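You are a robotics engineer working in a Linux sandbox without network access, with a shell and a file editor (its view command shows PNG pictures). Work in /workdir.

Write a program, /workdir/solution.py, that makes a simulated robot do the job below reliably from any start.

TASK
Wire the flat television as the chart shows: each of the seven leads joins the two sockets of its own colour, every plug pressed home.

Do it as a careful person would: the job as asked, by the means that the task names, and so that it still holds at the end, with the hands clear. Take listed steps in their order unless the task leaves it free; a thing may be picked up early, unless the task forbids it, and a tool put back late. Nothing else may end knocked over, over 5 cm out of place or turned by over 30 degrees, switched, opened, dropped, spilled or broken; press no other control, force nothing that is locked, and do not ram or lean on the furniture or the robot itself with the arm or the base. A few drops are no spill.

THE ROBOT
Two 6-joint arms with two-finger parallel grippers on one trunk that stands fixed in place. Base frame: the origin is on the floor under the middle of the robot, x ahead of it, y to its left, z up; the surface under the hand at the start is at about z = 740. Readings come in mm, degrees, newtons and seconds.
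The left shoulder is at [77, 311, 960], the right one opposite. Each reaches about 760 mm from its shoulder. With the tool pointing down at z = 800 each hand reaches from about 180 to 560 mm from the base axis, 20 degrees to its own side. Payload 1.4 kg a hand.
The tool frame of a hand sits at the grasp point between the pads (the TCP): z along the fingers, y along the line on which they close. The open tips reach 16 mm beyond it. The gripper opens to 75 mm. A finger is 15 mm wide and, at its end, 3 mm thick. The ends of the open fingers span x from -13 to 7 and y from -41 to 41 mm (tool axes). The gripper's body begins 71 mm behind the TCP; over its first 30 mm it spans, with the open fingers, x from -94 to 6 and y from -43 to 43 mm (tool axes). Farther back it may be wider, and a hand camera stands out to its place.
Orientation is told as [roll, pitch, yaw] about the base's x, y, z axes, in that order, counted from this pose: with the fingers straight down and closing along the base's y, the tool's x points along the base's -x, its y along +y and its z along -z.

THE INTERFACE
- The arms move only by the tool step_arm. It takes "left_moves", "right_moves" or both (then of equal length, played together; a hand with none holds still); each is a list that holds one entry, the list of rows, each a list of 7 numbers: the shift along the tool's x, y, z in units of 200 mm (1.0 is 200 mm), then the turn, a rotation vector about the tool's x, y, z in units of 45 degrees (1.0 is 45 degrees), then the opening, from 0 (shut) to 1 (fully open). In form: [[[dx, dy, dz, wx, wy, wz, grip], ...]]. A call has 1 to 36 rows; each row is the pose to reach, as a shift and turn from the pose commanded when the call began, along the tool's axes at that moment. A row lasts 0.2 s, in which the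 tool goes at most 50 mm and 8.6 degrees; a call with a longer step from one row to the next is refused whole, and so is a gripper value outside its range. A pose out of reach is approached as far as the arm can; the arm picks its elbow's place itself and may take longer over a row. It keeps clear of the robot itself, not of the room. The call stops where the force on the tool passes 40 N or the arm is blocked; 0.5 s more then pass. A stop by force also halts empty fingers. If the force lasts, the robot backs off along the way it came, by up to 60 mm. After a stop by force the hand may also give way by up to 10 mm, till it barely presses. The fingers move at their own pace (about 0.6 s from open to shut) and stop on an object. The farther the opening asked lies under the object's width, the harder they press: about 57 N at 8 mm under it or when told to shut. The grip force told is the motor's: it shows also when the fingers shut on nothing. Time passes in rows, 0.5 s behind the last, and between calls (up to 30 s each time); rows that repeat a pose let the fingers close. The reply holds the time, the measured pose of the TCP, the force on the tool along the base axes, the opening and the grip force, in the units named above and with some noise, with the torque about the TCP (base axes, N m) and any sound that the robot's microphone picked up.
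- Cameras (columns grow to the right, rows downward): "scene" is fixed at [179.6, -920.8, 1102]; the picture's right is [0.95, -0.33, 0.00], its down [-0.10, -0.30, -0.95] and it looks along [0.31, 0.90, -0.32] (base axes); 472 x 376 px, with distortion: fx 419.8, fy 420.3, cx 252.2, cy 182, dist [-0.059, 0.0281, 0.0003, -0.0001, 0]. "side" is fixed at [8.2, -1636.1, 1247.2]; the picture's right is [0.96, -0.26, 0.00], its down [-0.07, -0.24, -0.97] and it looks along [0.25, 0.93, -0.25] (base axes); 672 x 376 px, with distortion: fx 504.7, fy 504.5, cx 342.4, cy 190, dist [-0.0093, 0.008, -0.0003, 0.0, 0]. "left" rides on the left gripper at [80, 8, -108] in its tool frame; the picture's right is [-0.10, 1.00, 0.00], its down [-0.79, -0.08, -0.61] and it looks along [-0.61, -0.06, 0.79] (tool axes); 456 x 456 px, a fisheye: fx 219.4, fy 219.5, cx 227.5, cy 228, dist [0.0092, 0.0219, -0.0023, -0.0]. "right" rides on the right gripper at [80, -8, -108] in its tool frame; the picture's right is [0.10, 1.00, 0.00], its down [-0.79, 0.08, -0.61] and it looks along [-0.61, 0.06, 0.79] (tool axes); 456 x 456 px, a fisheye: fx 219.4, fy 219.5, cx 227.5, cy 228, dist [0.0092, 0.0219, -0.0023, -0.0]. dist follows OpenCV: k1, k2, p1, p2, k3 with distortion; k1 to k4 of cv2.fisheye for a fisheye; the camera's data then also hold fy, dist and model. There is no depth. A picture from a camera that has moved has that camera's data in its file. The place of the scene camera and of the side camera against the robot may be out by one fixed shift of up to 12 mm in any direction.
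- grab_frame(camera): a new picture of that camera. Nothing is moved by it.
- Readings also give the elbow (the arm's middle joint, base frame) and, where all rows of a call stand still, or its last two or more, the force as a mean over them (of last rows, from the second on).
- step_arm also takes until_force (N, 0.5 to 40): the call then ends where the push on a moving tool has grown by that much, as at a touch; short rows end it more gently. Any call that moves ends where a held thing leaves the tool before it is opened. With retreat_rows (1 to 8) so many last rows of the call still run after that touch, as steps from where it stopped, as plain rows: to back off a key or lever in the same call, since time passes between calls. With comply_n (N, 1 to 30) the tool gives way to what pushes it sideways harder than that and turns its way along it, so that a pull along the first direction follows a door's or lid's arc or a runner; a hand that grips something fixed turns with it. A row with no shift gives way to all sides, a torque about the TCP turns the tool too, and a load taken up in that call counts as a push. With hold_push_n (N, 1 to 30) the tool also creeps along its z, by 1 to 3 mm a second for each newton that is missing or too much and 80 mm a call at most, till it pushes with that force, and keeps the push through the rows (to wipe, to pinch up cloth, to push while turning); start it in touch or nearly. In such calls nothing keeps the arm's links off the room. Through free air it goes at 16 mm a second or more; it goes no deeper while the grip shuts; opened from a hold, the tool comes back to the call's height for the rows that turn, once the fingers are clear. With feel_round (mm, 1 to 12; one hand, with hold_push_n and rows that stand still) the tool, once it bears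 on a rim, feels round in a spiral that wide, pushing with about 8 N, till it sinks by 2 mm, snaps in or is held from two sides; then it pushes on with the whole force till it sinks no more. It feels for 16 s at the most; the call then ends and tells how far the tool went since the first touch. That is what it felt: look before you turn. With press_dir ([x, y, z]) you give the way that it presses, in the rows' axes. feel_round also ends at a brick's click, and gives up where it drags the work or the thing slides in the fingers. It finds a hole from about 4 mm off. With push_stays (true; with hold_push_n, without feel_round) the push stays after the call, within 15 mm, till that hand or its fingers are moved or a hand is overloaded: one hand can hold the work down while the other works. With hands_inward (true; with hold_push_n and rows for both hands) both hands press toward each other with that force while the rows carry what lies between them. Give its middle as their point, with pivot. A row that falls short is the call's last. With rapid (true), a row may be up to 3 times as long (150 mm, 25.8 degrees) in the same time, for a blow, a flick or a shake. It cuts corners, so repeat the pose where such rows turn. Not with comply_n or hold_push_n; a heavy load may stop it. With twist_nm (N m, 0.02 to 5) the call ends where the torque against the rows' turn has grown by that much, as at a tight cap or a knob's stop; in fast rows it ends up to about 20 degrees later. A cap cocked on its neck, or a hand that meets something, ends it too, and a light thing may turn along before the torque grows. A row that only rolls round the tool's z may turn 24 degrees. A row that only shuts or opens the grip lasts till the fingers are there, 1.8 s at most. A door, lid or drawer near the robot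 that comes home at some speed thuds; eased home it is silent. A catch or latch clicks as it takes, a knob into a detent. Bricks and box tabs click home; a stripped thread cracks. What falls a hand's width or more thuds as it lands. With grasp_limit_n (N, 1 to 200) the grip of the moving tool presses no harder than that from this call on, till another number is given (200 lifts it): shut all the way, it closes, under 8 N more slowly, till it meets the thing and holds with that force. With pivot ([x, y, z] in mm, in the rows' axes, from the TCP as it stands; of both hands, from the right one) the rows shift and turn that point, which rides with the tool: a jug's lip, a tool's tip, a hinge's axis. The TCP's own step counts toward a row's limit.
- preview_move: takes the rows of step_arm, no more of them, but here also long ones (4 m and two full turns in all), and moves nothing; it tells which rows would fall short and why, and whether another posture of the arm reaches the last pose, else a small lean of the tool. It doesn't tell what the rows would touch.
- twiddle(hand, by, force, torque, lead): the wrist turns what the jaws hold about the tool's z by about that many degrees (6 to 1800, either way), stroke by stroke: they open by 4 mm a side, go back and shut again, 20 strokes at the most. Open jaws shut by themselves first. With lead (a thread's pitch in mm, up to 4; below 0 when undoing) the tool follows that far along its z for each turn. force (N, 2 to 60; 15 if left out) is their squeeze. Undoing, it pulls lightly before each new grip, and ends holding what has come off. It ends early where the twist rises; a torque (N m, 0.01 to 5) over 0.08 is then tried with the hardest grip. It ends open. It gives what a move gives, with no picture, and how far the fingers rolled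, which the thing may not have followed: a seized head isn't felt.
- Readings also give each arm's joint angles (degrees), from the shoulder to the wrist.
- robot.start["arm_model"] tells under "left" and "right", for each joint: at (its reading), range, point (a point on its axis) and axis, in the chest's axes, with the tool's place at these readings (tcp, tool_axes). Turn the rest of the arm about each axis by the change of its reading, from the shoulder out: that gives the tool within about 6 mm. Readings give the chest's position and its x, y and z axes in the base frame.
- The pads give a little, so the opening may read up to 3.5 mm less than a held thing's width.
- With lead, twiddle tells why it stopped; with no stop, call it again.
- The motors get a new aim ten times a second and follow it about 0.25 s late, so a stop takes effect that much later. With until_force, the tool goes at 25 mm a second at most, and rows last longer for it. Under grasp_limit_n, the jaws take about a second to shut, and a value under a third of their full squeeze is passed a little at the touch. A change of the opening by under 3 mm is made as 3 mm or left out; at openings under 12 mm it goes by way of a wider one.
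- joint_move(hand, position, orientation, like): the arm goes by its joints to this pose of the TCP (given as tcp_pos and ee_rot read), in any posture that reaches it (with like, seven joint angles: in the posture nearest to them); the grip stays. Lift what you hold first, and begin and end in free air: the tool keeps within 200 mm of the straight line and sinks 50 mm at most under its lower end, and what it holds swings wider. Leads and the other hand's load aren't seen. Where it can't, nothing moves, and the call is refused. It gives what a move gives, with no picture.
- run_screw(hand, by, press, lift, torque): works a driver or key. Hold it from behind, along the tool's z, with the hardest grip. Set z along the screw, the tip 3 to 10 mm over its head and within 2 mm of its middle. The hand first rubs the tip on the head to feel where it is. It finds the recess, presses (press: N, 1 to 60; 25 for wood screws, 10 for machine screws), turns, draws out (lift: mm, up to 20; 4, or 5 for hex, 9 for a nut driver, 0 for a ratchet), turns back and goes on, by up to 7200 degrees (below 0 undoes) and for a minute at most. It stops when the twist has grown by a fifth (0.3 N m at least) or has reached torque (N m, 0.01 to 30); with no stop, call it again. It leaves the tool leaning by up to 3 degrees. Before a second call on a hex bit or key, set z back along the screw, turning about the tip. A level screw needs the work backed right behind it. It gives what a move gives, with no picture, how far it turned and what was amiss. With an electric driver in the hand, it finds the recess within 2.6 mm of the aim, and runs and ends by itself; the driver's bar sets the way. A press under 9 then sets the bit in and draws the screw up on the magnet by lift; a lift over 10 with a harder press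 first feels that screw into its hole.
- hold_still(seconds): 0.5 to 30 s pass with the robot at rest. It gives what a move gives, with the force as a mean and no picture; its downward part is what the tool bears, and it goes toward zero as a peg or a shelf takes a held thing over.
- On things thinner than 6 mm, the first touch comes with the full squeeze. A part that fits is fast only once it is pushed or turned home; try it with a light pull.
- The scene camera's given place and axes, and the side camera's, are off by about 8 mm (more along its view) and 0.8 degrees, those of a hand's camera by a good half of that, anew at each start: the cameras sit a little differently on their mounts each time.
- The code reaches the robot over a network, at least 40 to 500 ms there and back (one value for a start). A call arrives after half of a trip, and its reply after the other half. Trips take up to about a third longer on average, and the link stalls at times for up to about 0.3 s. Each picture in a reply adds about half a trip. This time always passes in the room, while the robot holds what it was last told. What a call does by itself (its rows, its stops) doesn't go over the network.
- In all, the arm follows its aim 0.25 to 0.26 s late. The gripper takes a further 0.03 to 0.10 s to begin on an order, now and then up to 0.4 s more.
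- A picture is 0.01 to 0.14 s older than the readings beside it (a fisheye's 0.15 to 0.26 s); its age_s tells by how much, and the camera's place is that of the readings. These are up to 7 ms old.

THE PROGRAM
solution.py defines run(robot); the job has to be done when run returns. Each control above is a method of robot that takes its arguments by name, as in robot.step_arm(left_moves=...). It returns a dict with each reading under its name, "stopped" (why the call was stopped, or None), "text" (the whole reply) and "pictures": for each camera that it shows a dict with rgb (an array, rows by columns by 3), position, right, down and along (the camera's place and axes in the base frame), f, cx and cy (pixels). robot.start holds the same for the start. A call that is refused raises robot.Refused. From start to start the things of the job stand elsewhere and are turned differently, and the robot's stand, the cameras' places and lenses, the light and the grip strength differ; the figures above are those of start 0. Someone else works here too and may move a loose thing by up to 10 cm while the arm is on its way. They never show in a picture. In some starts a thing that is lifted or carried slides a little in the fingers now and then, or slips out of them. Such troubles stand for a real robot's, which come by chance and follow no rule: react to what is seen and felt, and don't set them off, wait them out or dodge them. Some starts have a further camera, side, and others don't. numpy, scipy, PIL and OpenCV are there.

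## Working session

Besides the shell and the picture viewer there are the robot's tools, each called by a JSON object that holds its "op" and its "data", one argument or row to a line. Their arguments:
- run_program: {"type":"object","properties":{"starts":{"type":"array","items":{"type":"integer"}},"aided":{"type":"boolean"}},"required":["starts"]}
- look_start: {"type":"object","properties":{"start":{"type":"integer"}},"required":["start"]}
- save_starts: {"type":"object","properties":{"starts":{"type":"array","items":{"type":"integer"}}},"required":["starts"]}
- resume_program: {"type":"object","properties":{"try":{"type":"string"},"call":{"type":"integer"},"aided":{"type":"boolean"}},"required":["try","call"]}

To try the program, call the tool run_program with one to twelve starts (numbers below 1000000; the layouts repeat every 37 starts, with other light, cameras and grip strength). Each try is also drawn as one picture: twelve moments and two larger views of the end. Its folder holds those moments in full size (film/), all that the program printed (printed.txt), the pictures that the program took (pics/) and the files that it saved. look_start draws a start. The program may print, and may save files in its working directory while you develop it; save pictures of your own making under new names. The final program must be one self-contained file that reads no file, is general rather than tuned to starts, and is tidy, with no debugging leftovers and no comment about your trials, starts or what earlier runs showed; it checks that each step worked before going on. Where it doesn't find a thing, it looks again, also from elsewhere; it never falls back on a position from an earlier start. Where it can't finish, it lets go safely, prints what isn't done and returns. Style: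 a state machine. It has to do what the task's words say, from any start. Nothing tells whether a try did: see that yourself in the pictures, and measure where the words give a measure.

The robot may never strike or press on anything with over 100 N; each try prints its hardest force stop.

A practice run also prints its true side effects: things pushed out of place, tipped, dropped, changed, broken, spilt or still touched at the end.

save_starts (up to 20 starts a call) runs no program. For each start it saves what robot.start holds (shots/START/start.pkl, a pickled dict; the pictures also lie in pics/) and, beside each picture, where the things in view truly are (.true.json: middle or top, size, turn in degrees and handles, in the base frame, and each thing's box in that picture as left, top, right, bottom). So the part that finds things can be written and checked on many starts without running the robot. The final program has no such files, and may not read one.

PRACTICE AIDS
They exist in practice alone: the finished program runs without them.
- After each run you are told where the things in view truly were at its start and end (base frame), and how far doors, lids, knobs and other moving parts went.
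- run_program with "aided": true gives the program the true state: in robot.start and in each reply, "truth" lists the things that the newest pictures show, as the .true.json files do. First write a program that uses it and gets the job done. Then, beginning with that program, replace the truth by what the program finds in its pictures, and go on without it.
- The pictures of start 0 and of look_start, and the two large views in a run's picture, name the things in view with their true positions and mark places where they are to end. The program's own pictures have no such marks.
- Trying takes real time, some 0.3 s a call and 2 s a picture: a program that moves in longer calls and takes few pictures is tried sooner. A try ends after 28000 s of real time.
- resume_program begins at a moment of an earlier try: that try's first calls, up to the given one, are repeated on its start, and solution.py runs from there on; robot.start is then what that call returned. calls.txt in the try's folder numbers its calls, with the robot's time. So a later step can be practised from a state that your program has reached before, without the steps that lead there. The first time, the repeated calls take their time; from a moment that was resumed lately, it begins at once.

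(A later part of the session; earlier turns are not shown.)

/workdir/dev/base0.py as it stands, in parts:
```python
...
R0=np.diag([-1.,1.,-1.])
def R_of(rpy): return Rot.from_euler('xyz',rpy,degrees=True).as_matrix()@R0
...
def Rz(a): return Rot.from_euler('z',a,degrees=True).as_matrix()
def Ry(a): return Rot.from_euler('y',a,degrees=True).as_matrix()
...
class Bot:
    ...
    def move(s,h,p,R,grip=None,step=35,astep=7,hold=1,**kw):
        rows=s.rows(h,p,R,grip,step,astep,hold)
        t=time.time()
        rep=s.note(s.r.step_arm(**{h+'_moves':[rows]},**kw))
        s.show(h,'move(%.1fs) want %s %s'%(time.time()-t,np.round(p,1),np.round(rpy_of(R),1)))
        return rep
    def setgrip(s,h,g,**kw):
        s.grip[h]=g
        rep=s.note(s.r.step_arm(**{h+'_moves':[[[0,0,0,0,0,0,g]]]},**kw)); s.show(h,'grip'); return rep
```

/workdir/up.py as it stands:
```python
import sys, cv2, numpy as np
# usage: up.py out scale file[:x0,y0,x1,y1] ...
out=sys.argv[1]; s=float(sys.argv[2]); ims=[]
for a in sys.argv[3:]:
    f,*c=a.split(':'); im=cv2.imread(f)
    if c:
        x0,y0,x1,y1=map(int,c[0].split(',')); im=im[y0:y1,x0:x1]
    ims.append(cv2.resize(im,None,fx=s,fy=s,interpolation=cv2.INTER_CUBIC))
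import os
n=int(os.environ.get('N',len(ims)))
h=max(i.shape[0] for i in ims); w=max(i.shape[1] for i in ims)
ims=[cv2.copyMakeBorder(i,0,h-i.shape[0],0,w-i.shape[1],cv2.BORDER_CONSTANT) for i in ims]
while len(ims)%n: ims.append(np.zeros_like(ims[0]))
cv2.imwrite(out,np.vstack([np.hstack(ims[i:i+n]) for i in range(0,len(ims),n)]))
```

View /workdir/runs/002_start0/film.png

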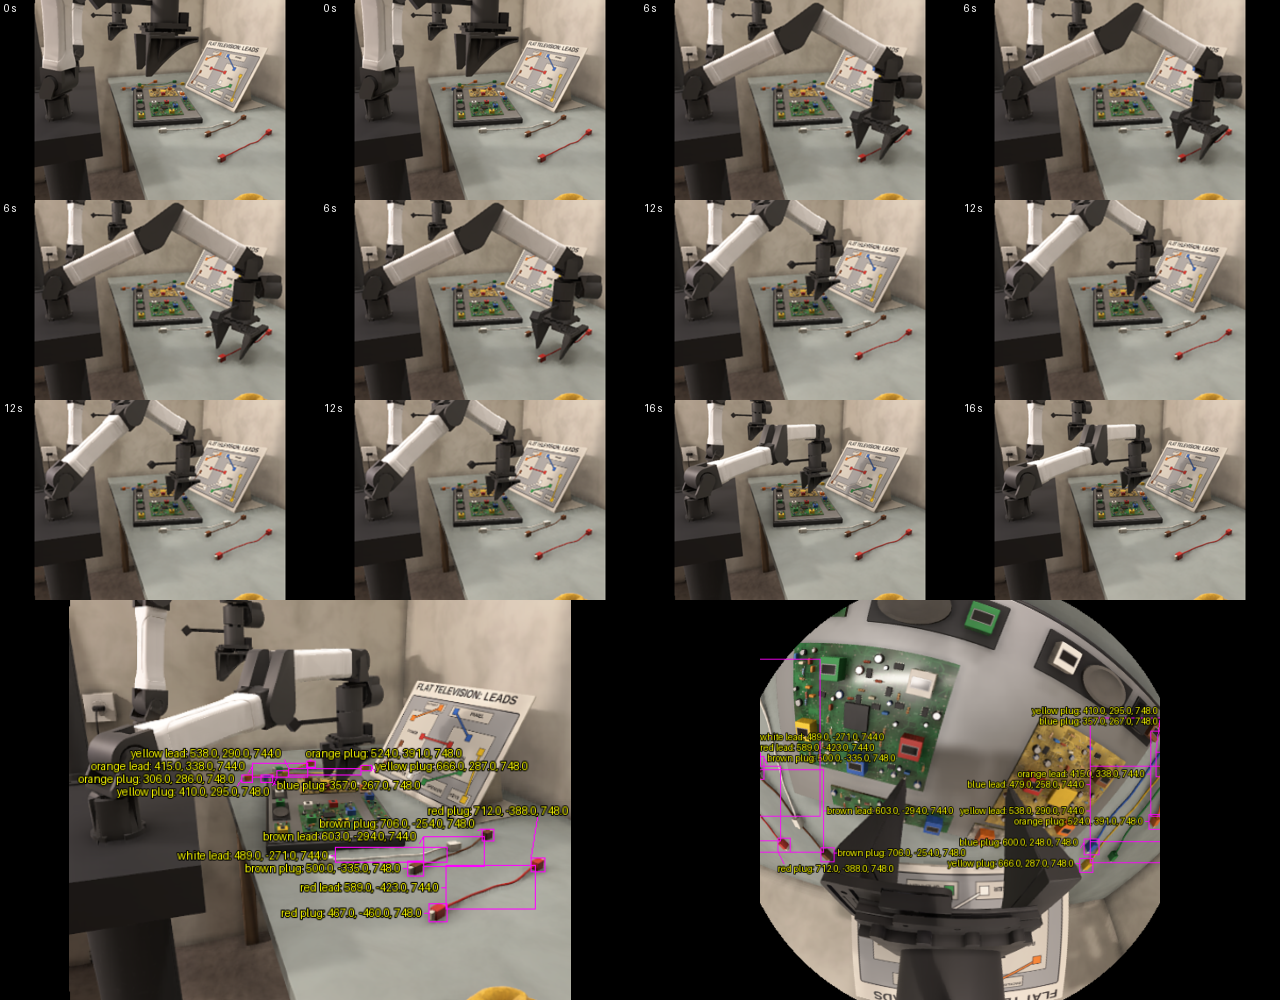

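```bash
cd /workdir; python3 up.py v/a.png 2 runs/002_start0/pics/003_right.png; python3 up.py v/b.png 8 runs/002_start0/pics/003_right.png:180,130,280,250; python3 -c "
import cv2
print(cv2.imread('runs/002_start0/film/11_16s.png').shape)"
cat > dev/kin.py <<'E'
import pickle,numpy as np
from scipy.spatial.transform import Rotation as Rot
np.set_printoptions(precision=2,suppress=True,linewidth=160)
for s in (0,1,5):
  d=pickle.load(open(f'shots/{s}/start.pkl','rb'))
  for h in ('left','right'):
    m=d['arm_model'][h]
    at=np.array(m['at']);P=np.array(m['point']);A=np.array(m['axis']);tcp=np.array(m['tcp']);T=np.array(m['tool_axes']).T
    tgt=np.array([0,0,0,90,0,90,0.])
    for i in range(7):
        if not A[i].any(): continue
        R=Rot.from_rotvec(A[i]/np.linalg.norm(A[i])*(tgt[i]-at[i]),degrees=True).as_matrix()
        P[i+1:]=(P[i+1:]-P[i])@R.T+P[i];A[i+1:]=A[i+1:]@R.T;tcp=R@(tcp-P[i])+P[i];T=R@T
    print(s,h);print(np.hstack([P,A]));print(tcp,T.ravel())
E
python3 dev/kin.py
```

```text
(400, 640, 3)
0 left
[[ 60.   300.   -40.9    0.     0.    -1.  ]
 [ 80.   299.92   0.     0.     1.     0.  ]
 [ 80.   299.92   0.     0.     0.     0.  ]
 [ 80.01 300.01 263.96   0.     1.    -0.  ]
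 [325.01 299.93 324.     0.     1.    -0.  ]
 [399.03 299.95 363.5    0.    -0.     1.  ]
 [434.31 300.02 324.03  -1.     0.     0.  ]]
[565.28 300.03 280.03] [ 0. -0.  1. -0.  1. -0. -1. -0. -0.]
0 right
[[  60.   -300.    -40.9     0.      0.      1.  ]
 [  80.02 -300.01    0.     -0.      1.      0.  ]
 [  80.02 -300.01    0.      0.      0.      0.  ]
 [  80.01 -300.01  264.04   -0.      1.     -0.  ]
 [ 325.03 -299.94  323.99   -0.      1.     -0.  ]
 [ 399.03 -299.95  363.49   -0.     -0.     -1.  ]
 [ 434.33 -299.91  323.99    1.      0.     -0.  ]]
[ 565.37 -299.93  279.93] [-0. -0.  1.  0.  1.  0. -1.  0. -0.]
1 left
[[ 60.   300.   -40.9    0.     0.    -1.  ]
 [ 80.02 300.01  -0.    -0.     1.     0.  ]
 [ 80.02 300.01  -0.     0.     0.     0.  ]
 [ 80.07 299.96 263.98  -0.     1.    -0.  ]
 [325.04 299.94 323.99  -0.     1.    -0.  ]
 [399.02 300.   363.5   -0.    -0.     1.  ]
 [434.35 299.96 324.01  -1.     0.    -0.  ]]
[565.37 300.06 279.97] [ 0.  0.  1.  0.  1. -0. -1. -0.  0.]
1 right
[[  60.   -300.    -40.9     0.      0.      1.  ]
 [  80.01 -299.93    0.      0.      1.      0.  ]
 [  80.01 -299.93    0.      0.      0.      0.  ]
 [  80.02 -300.03  264.03    0.      1.      0.  ]
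 [ 324.96 -299.99  324.01    0.      1.      0.  ]
 [ 399.03 -300.    363.55   -0.      0.     -1.  ]
 [ 434.27 -299.99  324.07    1.      0.     -0.  ]]
[ 565.26 -300.01  280.09] [-0.  0.  1.  0.  1.  0. -1.  0. -0.]
5 left
[[ 60.   300.   -40.9    0.     0.    -1.  ]
 [ 79.98 299.97   0.    -0.     1.     0.  ]
 [ 79.98 299.97   0.     0.     0.     0.  ]
 [ 80.06 299.98 264.02  -0.     1.     0.  ]
 [325.01 299.98 324.01  -0.     1.    -0.  ]
 [399.   299.96 363.51   0.     0.     1.  ]
 [434.31 299.98 324.01  -1.     0.     0.  ]]
[565.37 299.96 279.98] [-0.  0.  1.  0.  1. -0. -1.  0. -0.]
5 right
[[  60.   -300.    -40.9     0.      0.      1.  ]
 [  79.97 -299.96    0.      0.      1.      0.  ]
 [  79.97 -299.96    0.      0.      0.      0.  ]
 [  79.98 -300.01  264.01    0.      1.     -0.  ]
 [ 325.02 -300.01  324.05    0.      1.     -0.  ]
 [ 399.04 -300.02  363.55    0.     -0.     -1.  ]
 [ 434.34 -300.07  324.01    1.     -0.      0.  ]]
[ 565.35 -300.04  280.02] [ 0.  0.  1.  0.  1. -0. -1. -0.  0.]
```

View /workdir/v/a.png

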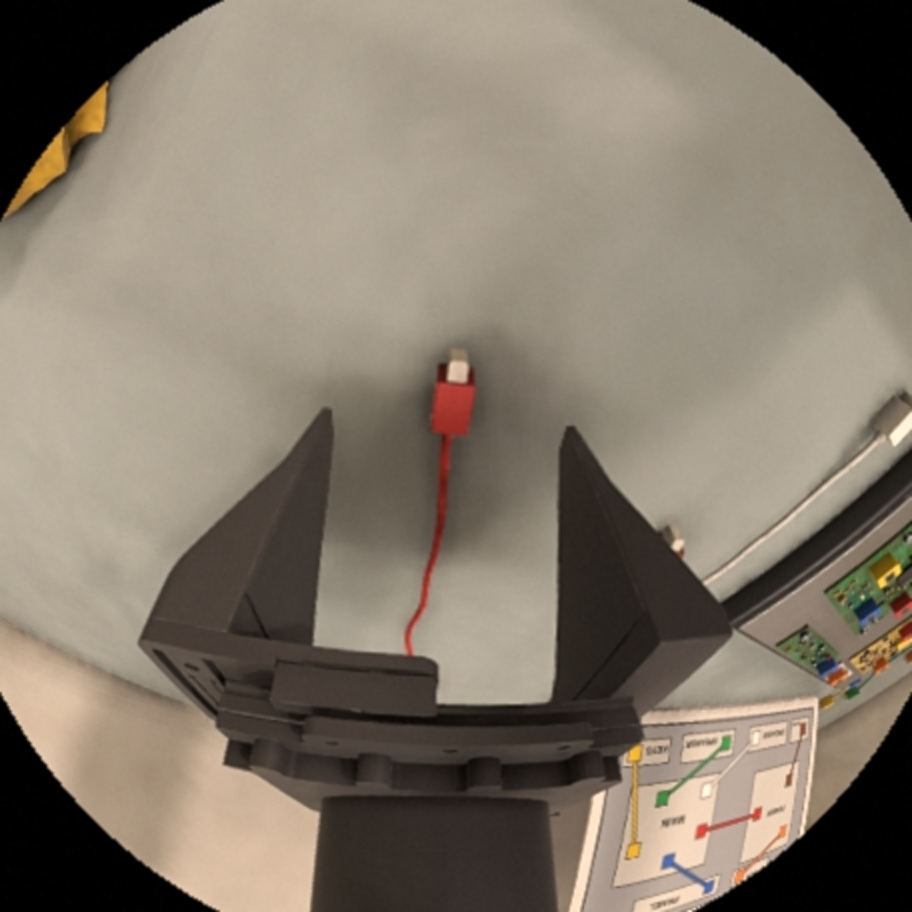

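View /workdir/v/b.png

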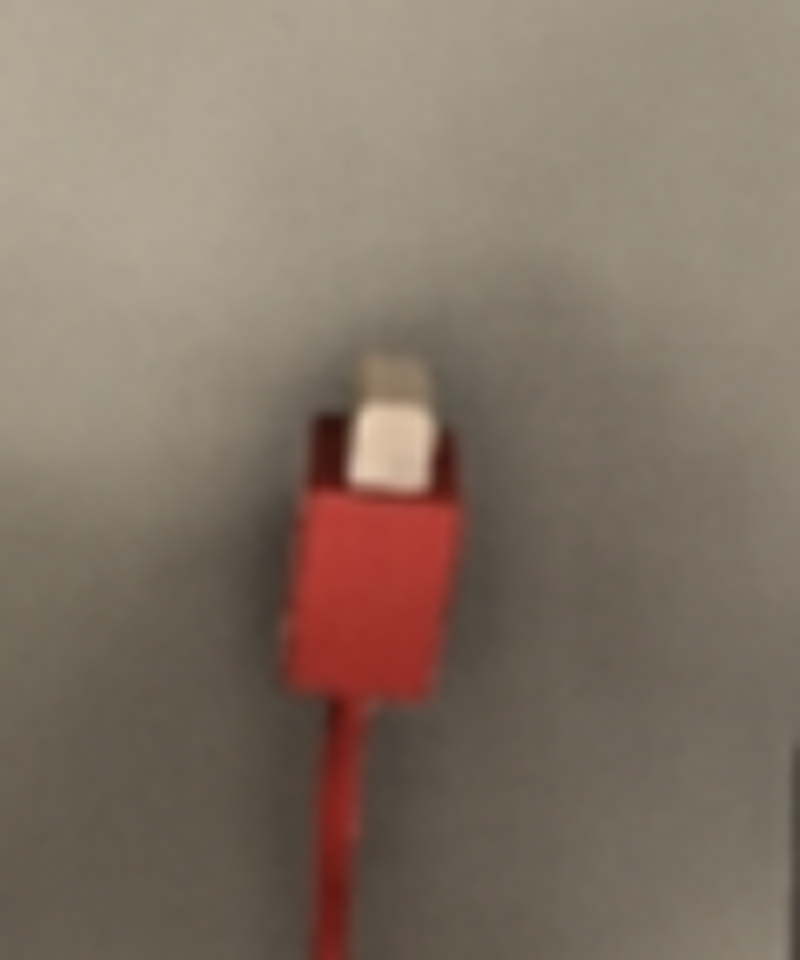

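```bash
cd /workdir; cat > dev/kin0.py <<'E'
LO=np.array([-148,-88,2,-88,2,-118.]);HI=np.array([173,118,175,88,178,118.])
def ik(h,p,R):
    sg=1 if h=='right' else -1
    W=np.array(p,float)+44*R[:,0]-166.3*R[:,2]-[60,-300*sg,960]
    a=np.arctan2(W[1],W[0]); r=np.hypot(W[0],W[1])
    Rl=Rz(-np.degrees(a))@R; z=Rl[:,2]
    q6=np.arcsin(np.clip(z[1],-1,1)); phi=np.arctan2(-z[2],z[0])
    c=np.array([r-20-74*np.cos(phi),W[2]+74*np.sin(phi)])
    D=np.hypot(*c); L1,L2=264.,252.24
    k=(D*D-L1*L1-L2*L2)/(2*L1*L2)
    if abs(k)>1: return None
    e=np.arccos(k)
    q2=np.arctan2(c[0],c[1])-np.arctan2(L2*np.sin(e),L1+L2*np.cos(e))
    q4=np.degrees(e)+13.76
    q5=np.degrees(phi)-np.degrees(q2)-(q4-90)
    M=(Ry(np.degrees(phi))@Rz(np.degrees(q6))).T@Rl
    q7=np.degrees(np.arctan2(M[2,1],M[1,1]))
    return np.array([sg*np.degrees(a),np.degrees(q2),q4,q5,90-sg*np.degrees(q6),sg*q7])
def margin(h,p,R):
    q=ik(h,p,R)
    return -99 if q is None else min(np.min(q-LO),np.min(HI-q),q[2]-20)
E
cat dev/base0.py dev/kin0.py > /tmp/t.py; cat >> /tmp/t.py <<'E'
np.set_printoptions(precision=1,suppress=True,linewidth=160)
print(ik('right',[490.7, -465.1, 759.8],R_of([0.8, -21.3, 17.0])),[-22.7, 47.6, 0.0, 88.9, 27.4, 75.9, -37.9])
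print(ik('right',[461.8, -11.6, 828.4],R_of([1.1, -1.3, -0.4])),[32.8, 74.4, 0.0, 20.5, 83.3, 89.8, 33.2])
print(ik('left',[265.9, 461.0, 1016.4],R_of([0.3, 0.5, 0.4])),[-32.6, 6.2, 0.0, 89.8, 84.2, 90.5, -32.2])
# reach at the socket height versus outward tilt
for z in (750,790,850,950):
  for t in (-45,-30,-15,0,15,30,45,60):
    ok=[r for r in range(0,800,5) if margin('right',[60+r,-300,z],Ry(-t)@R0)>3]
    print(z,t,(min(ok),max(ok)) if ok else None,end=' | ')
  print()
E
python3 /tmp/t.py
cat dev/base0.py dev/kin0.py > solution.py; cat >> solution.py <<'E'
def run(robot):
    b=Bot(robot)
    def pic(*cs):
        for c in cs: robot.grab_frame(camera=c)
    h='right'
    b.move(h,[420,-150,900],R0); pic(h)
    b.move(h,[480,-120,820],Ry(-20)@R0); pic(h)
    b.move(h,[480,-30,810],Ry(-20)@R0); pic(h)
    b.move(h,[400,-30,810],Ry(0)@R0); pic(h)
    b.move(h,[400,-30,810],Rz(60)@Ry(-10)@R0); pic(h)
    b.move(h,[400,-200,900],R0)
    b.move('left',[380,150,900],R0); pic('left')
    b.move('left',[480,100,820],Ry(-20)@R0); pic('left')
    b.move('left',[380,150,810],R0); pic('left')
    b.move('left',[380,150,950],R0);
    b.move(h,[474,-472,820],Rz(19)@R0,grip=.5)
    b.move(h,[474,-472,780],Rz(19)@R0);pic(h)
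    b.move(h,[474,-472,759],Rz(19)@R0);pic(h)
    b.setgrip(h,0); pic(h,'scene')
    b.move(h,[474,-472,800],Rz(19)@R0);pic(h,'scene')
    b.move(h,[474,-472,870],Rz(19)@R0);pic(h,'scene')
    b.move(h,[474,-422,960],Rz(19)@R0);pic(h,'scene','side')
    b.move(h,[474,-422,1010],Rz(19)@Ry(-40)@R0);pic(h,'scene','side')
    b.move(h,[474,-422,1010],Rz(19)@Ry(-80)@R0);pic(h,'scene','side')
    print([t for t in robot.grab_frame(camera='scene')['truth'] if 'red' in t['name']])
E
```

```text
[-30.5  42.4 108.4  15.1  73.9 -45.6] [-22.7, 47.6, 0.0, 88.9, 27.4, 75.9, -37.9]
[38.9 46.5 74.3 57.5 90.  39.3] [32.8, 74.4, 0.0, 20.5, 83.3, 89.8, 33.2]
[-44.4  -8.9 104.4  84.7  90.6 -44. ] [-32.6, 6.2, 0.0, 89.8, 84.2, 90.5, -32.2]
750 -45 (0, 305) | 750 -30 (35, 410) | 750 -15 (95, 505) | 750 0 (160, 575) | 750 15 (225, 635) | 750 30 (275, 690) | 750 45 (325, 730) | 750 60 (440, 745) | 
790 -45 (0, 275) | 790 -30 (20, 385) | 790 -15 (70, 495) | 790 0 (135, 570) | 790 15 (210, 635) | 790 30 (280, 690) | 790 45 (315, 730) | 790 60 (415, 755) | 
850 -45 (0, 190) | 850 -30 (20, 330) | 850 -15 (45, 460) | 850 0 (70, 560) | 850 15 (100, 625) | 850 30 (245, 685) | 850 45 (315, 730) | 850 60 (350, 760) | 
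950 -45 None | 950 -30 None | 950 -15 (215, 290) | 950 0 (135, 490) | 950 15 (120, 590) | 950 30 (125, 660) | 950 45 (190, 715) | 950 60 (320, 755) | 
```

{"op": "run_program", "data": {
  "starts": [0],
  "aided": true
}}

```text
start 0: the program ran to its end; ended at 50 s after 45 calls; force stops 0; side effects: flat red a is still touched; picture: runs/003_start0/film.png
truly, at the start (base frame, mm): brown lead middle [603.0, -294.0, 744.0]; brown plug middle [500.0, -335.0, 748.0], turned -69.0 degrees; brown plug middle [706.0, -254.0, 748.0], turned -69.0 degrees; orange lead middle [415.0, 338.0, 744.0]; orange plug middle [306.0, 286.0, 748.0], turned -64.0 degrees; orange plug middle [524.0, 391.0, 748.0], turned -64.0 degrees; red lead middle [591.0, -430.0, 744.0]; red plug middle [470.0, -473.0, 748.0], turned -71.0 degrees; red plug middle [712.0, -388.0, 748.0], turned -71.0 degrees; blue lead middle [479.0, 258.0, 744.0]; blue plug middle [357.0, 267.0, 748.0], turned -94.0 degrees; blue plug middle [600.0, 248.0, 748.0], turned -94.0 degrees; yellow lead middle [538.0, 290.0, 744.0]; yellow plug middle [410.0, 295.0, 748.0], turned -92.0 degrees; yellow plug middle [666.0, 287.0, 748.0], turned -92.0 degrees; white lead middle [489.0, -271.0, 744.0]
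truly, at the end (base frame, mm): brown lead middle [604.0, -297.0, 744.0]; brown plug middle [500.0, -335.0, 748.0], turned -74.0 degrees; brown plug middle [706.0, -254.0, 748.0], turned -68.0 degrees; orange lead middle [415.0, 338.0, 744.0]; orange plug middle [306.0, 286.0, 748.0], turned -64.0 degrees; orange plug middle [524.0, 391.0, 748.0], turned -64.0 degrees; red lead middle [529.0, -403.0, 952.0]; red plug middle [491.0, -417.0, 1004.0], turned -72.0 degrees; red plug middle [541.0, -399.0, 828.0], turned -75.0 degrees; blue lead middle [479.0, 258.0, 744.0]; blue plug middle [357.0, 267.0, 748.0], turned -94.0 degrees; blue plug middle [600.0, 248.0, 748.0], turned -94.0 degrees; yellow lead middle [538.0, 290.0, 744.0]; yellow plug middle [410.0, 295.0, 748.0], turned -92.0 degrees; yellow plug middle [666.0, 287.0, 748.0], turned -92.0 degrees; white lead middle [489.0, -270.0, 744.0]
3, 0.4, -0.3] F [-0.9, -0.9, -1.4] T [0.05, -0.07, 0.0] gap 75.0 0.0 q [22.1, 27.7, 0.0, 77.1, 75.5, 89.6, 21.8] stop None []
move(1.5s) want [ 474 -472  820] [ 0.  0. 19.] t 29.2 right [475.9, -470.6, 836.8] [-0.7, -2.3, 17.5] F [-8.1, 3.2, -0.3] T [0.01, -0.03, -0.04] gap 38.0 0.0 q [-19.2, 51.5, 0.0, 62.7, 63.5, 89.2, -36.7] stop None []
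move(0.7s) want [ 474 -472  780] [ 0.  0. 19.] t 30.6 right [475.6, -474.3, 785.9] [0.0, 0.0, 19.3] F [0.9, -0.3, 1.6] T [0.07, 0.03, -0.03] gap 38.0 0.0 q [-19.3, 57.8, 0.0, 63.2, 59.0, 90.1, -38.6] stop None []
move(0.7s) want [ 474 -472  759] [ 0.  0. 19.] t 32.3 right [472.6, -473.2, 759.0] [0.1, 0.2, 19.5] F [0.3, -0.6, 1.5] T [0.08, 0.02, -0.04] gap 38.0 0.0 q [-19.2, 59.7, 0.0, 66.0, 54.6, 90.1, -38.7] stop None []
grip t 33.9 right [473.9, -473.8, 758.1] [-0.2, -0.1, 19.4] F [2.4, -1.1, 2.2] T [0.08, -0.03, 0.03] gap 12.2 56.9 q [-19.2, 59.7, 0.0, 66.1, 54.0, 90.1, -38.6] stop None []
move(1.7s) want [ 474 -472  800] [ 0.  0. 19.] t 36.2 right [462.1, -469.0, 771.0] [2.0, 2.7, 19.5] F [0.6, -0.7, -2.5] T [0.03, -0.1, 0.02] gap 12.0 56.7 q [-19.2, 59.1, 0.0, 64.8, 59.5, 90.2, -38.6] stop None []
move(2.3s) want [ 474 -472  870] [ 0.  0. 19.] t 38.8 right [476.6, -473.2, 875.1] [-0.7, -0.6, 19.2] F [-0.8, -0.1, -2.8] T [-0.03, -0.07, 0.08] gap 12.0 56.5 q [-19.1, 52.4, 0.0, 52.6, 74.1, 90.1, -38.3] stop None []
move(2.1s) want [ 474 -422  960] [ 0.  0. 19.] t 41.1 right [474.4, -429.7, 942.1] [-0.7, -0.8, 19.4] F [0.6, -0.4, -2.4] T [-0.01, -0.06, 0.05] gap 12.0 56.7 q [-14.1, 48.8, 0.0, 43.8, 86.4, 90.1, -33.5] stop None []
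move(3.4s) want [ 474 -422 1010] [  0. -40.  19.] t 44.6 right [472.3, -424.6, 1013.9] [-0.4, -38.4, 18.6] F [5.7, -1.6, 2.2] T [-0.06, 0.07, 0.02] gap 12.0 56.8 q [-22.8, 14.6, 0.0, 84.8, 49.7, 66.1, -34.5] stop None []
move(3.5s) want [ 474 -422 1010] [  0. -80.  19.] t 48.1 right [477.4, -421.4, 1011.7] [0.5, -80.2, 17.9] F [2.2, -0.4, 1.5] T [0.0, 0.06, -0.07] gap 12.0 57.4 q [-32.4, 1.3, 0.0, 131.2, -27.3, 40.3, -11.6] stop None []
[{'name': 'red lead', 'centre': [529.0, -403.0, 952.0], 'corners': [[542.0, -399.0, 848.0], [493.0, -416.0, 1020.0], [493.0, -416.0, 1020.0], [539.0, -404.0, 909.0]], 'top_z': 1037.0}, {'name': 'red plug', 'centre': [491.0, -417.0, 1004.0], 'size': [13.0, 16.0, 27.0], 'yaw': -72.0, 'tilt': 9, 'foot_top_z': [990.0, 1019.0]}, {'name': 'red plug', 'centre': [541.0, -399.0, 828.0], 'size': [13.0, 16.0, 27.0], 'yaw': -75.0, 'tilt': 3, 'foot_top_z': [814.0, 842.0]}]
```

```bash
cd /workdir; sed -i 's/+44\*R\[:,0\]/-44*R[:,0]/' dev/kin0.py; sed -i 's/+44\*R\[:,0\]/-44*R[:,0]/' /tmp/t.py; python3 /tmp/t.py; ls runs/003_start0/pics/*.png | xargs -n1 basename | tr '\n' ' '; P=runs/003_start0/pics; N=2 python3 up.py v/a.png 2 $(ls $P/*.png | grep -v 000_ | head -4);  N=2 python3 up.py v/b.png 2 $(ls $P/*.png | grep -v 000_ | sed -n 5,8p); N=4 python3 up.py v/c.png 1 $(ls $P/*.png | grep -v 000_ | grep -v side| tail -n +9)
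```

```text
[-22.7  47.6  88.9  27.3  75.9 -37.9] [-22.7, 47.6, 0.0, 88.9, 27.4, 75.9, -37.9]
[32.8 74.7 20.  83.6 89.8 33.2] [32.8, 74.4, 0.0, 20.5, 83.3, 89.8, 33.2]
[-32.6   6.2  89.8  84.2  90.5 -32.2] [-32.6, 6.2, 0.0, 89.8, 84.2, 90.5, -32.2]
750 -45 (0, 270) | 750 -30 (0, 350) | 750 -15 (15, 425) | 750 0 (70, 485) | 750 15 (135, 550) | 750 30 (200, 615) | 750 45 (260, 670) | 750 60 (335, 715) | 
790 -45 (0, 255) | 790 -30 (0, 335) | 790 -15 (0, 415) | 790 0 (45, 485) | 790 15 (105, 545) | 790 30 (180, 610) | 790 45 (255, 670) | 790 60 (305, 720) | 
850 -45 (0, 215) | 850 -30 (0, 300) | 850 -15 (0, 390) | 850 0 (0, 470) | 850 15 (10, 535) | 850 30 (75, 600) | 850 45 (200, 665) | 850 60 (295, 715) | 
950 -45 None | 950 -30 None | 950 -15 (55, 280) | 950 0 (45, 405) | 950 15 (45, 495) | 950 30 (50, 565) | 950 45 (90, 635) | 950 60 (165, 695) | 
000_left.png 000_right.png 000_scene.png 000_side.png 002_right.png 005_right.png 007_right.png 009_right.png 012_right.png 016_left.png 018_left.png 020_left.png 026_right.png 028_right.png 030_right.png 031_scene.png 033_right.png 034_scene.png 036_right.png 037_scene.png 039_right.png 040_scene.png 041_side.png 043_right.png 044_scene.png 045_side.png 047_right.png 048_scene.png 049_side.png 050_scene.png 
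```

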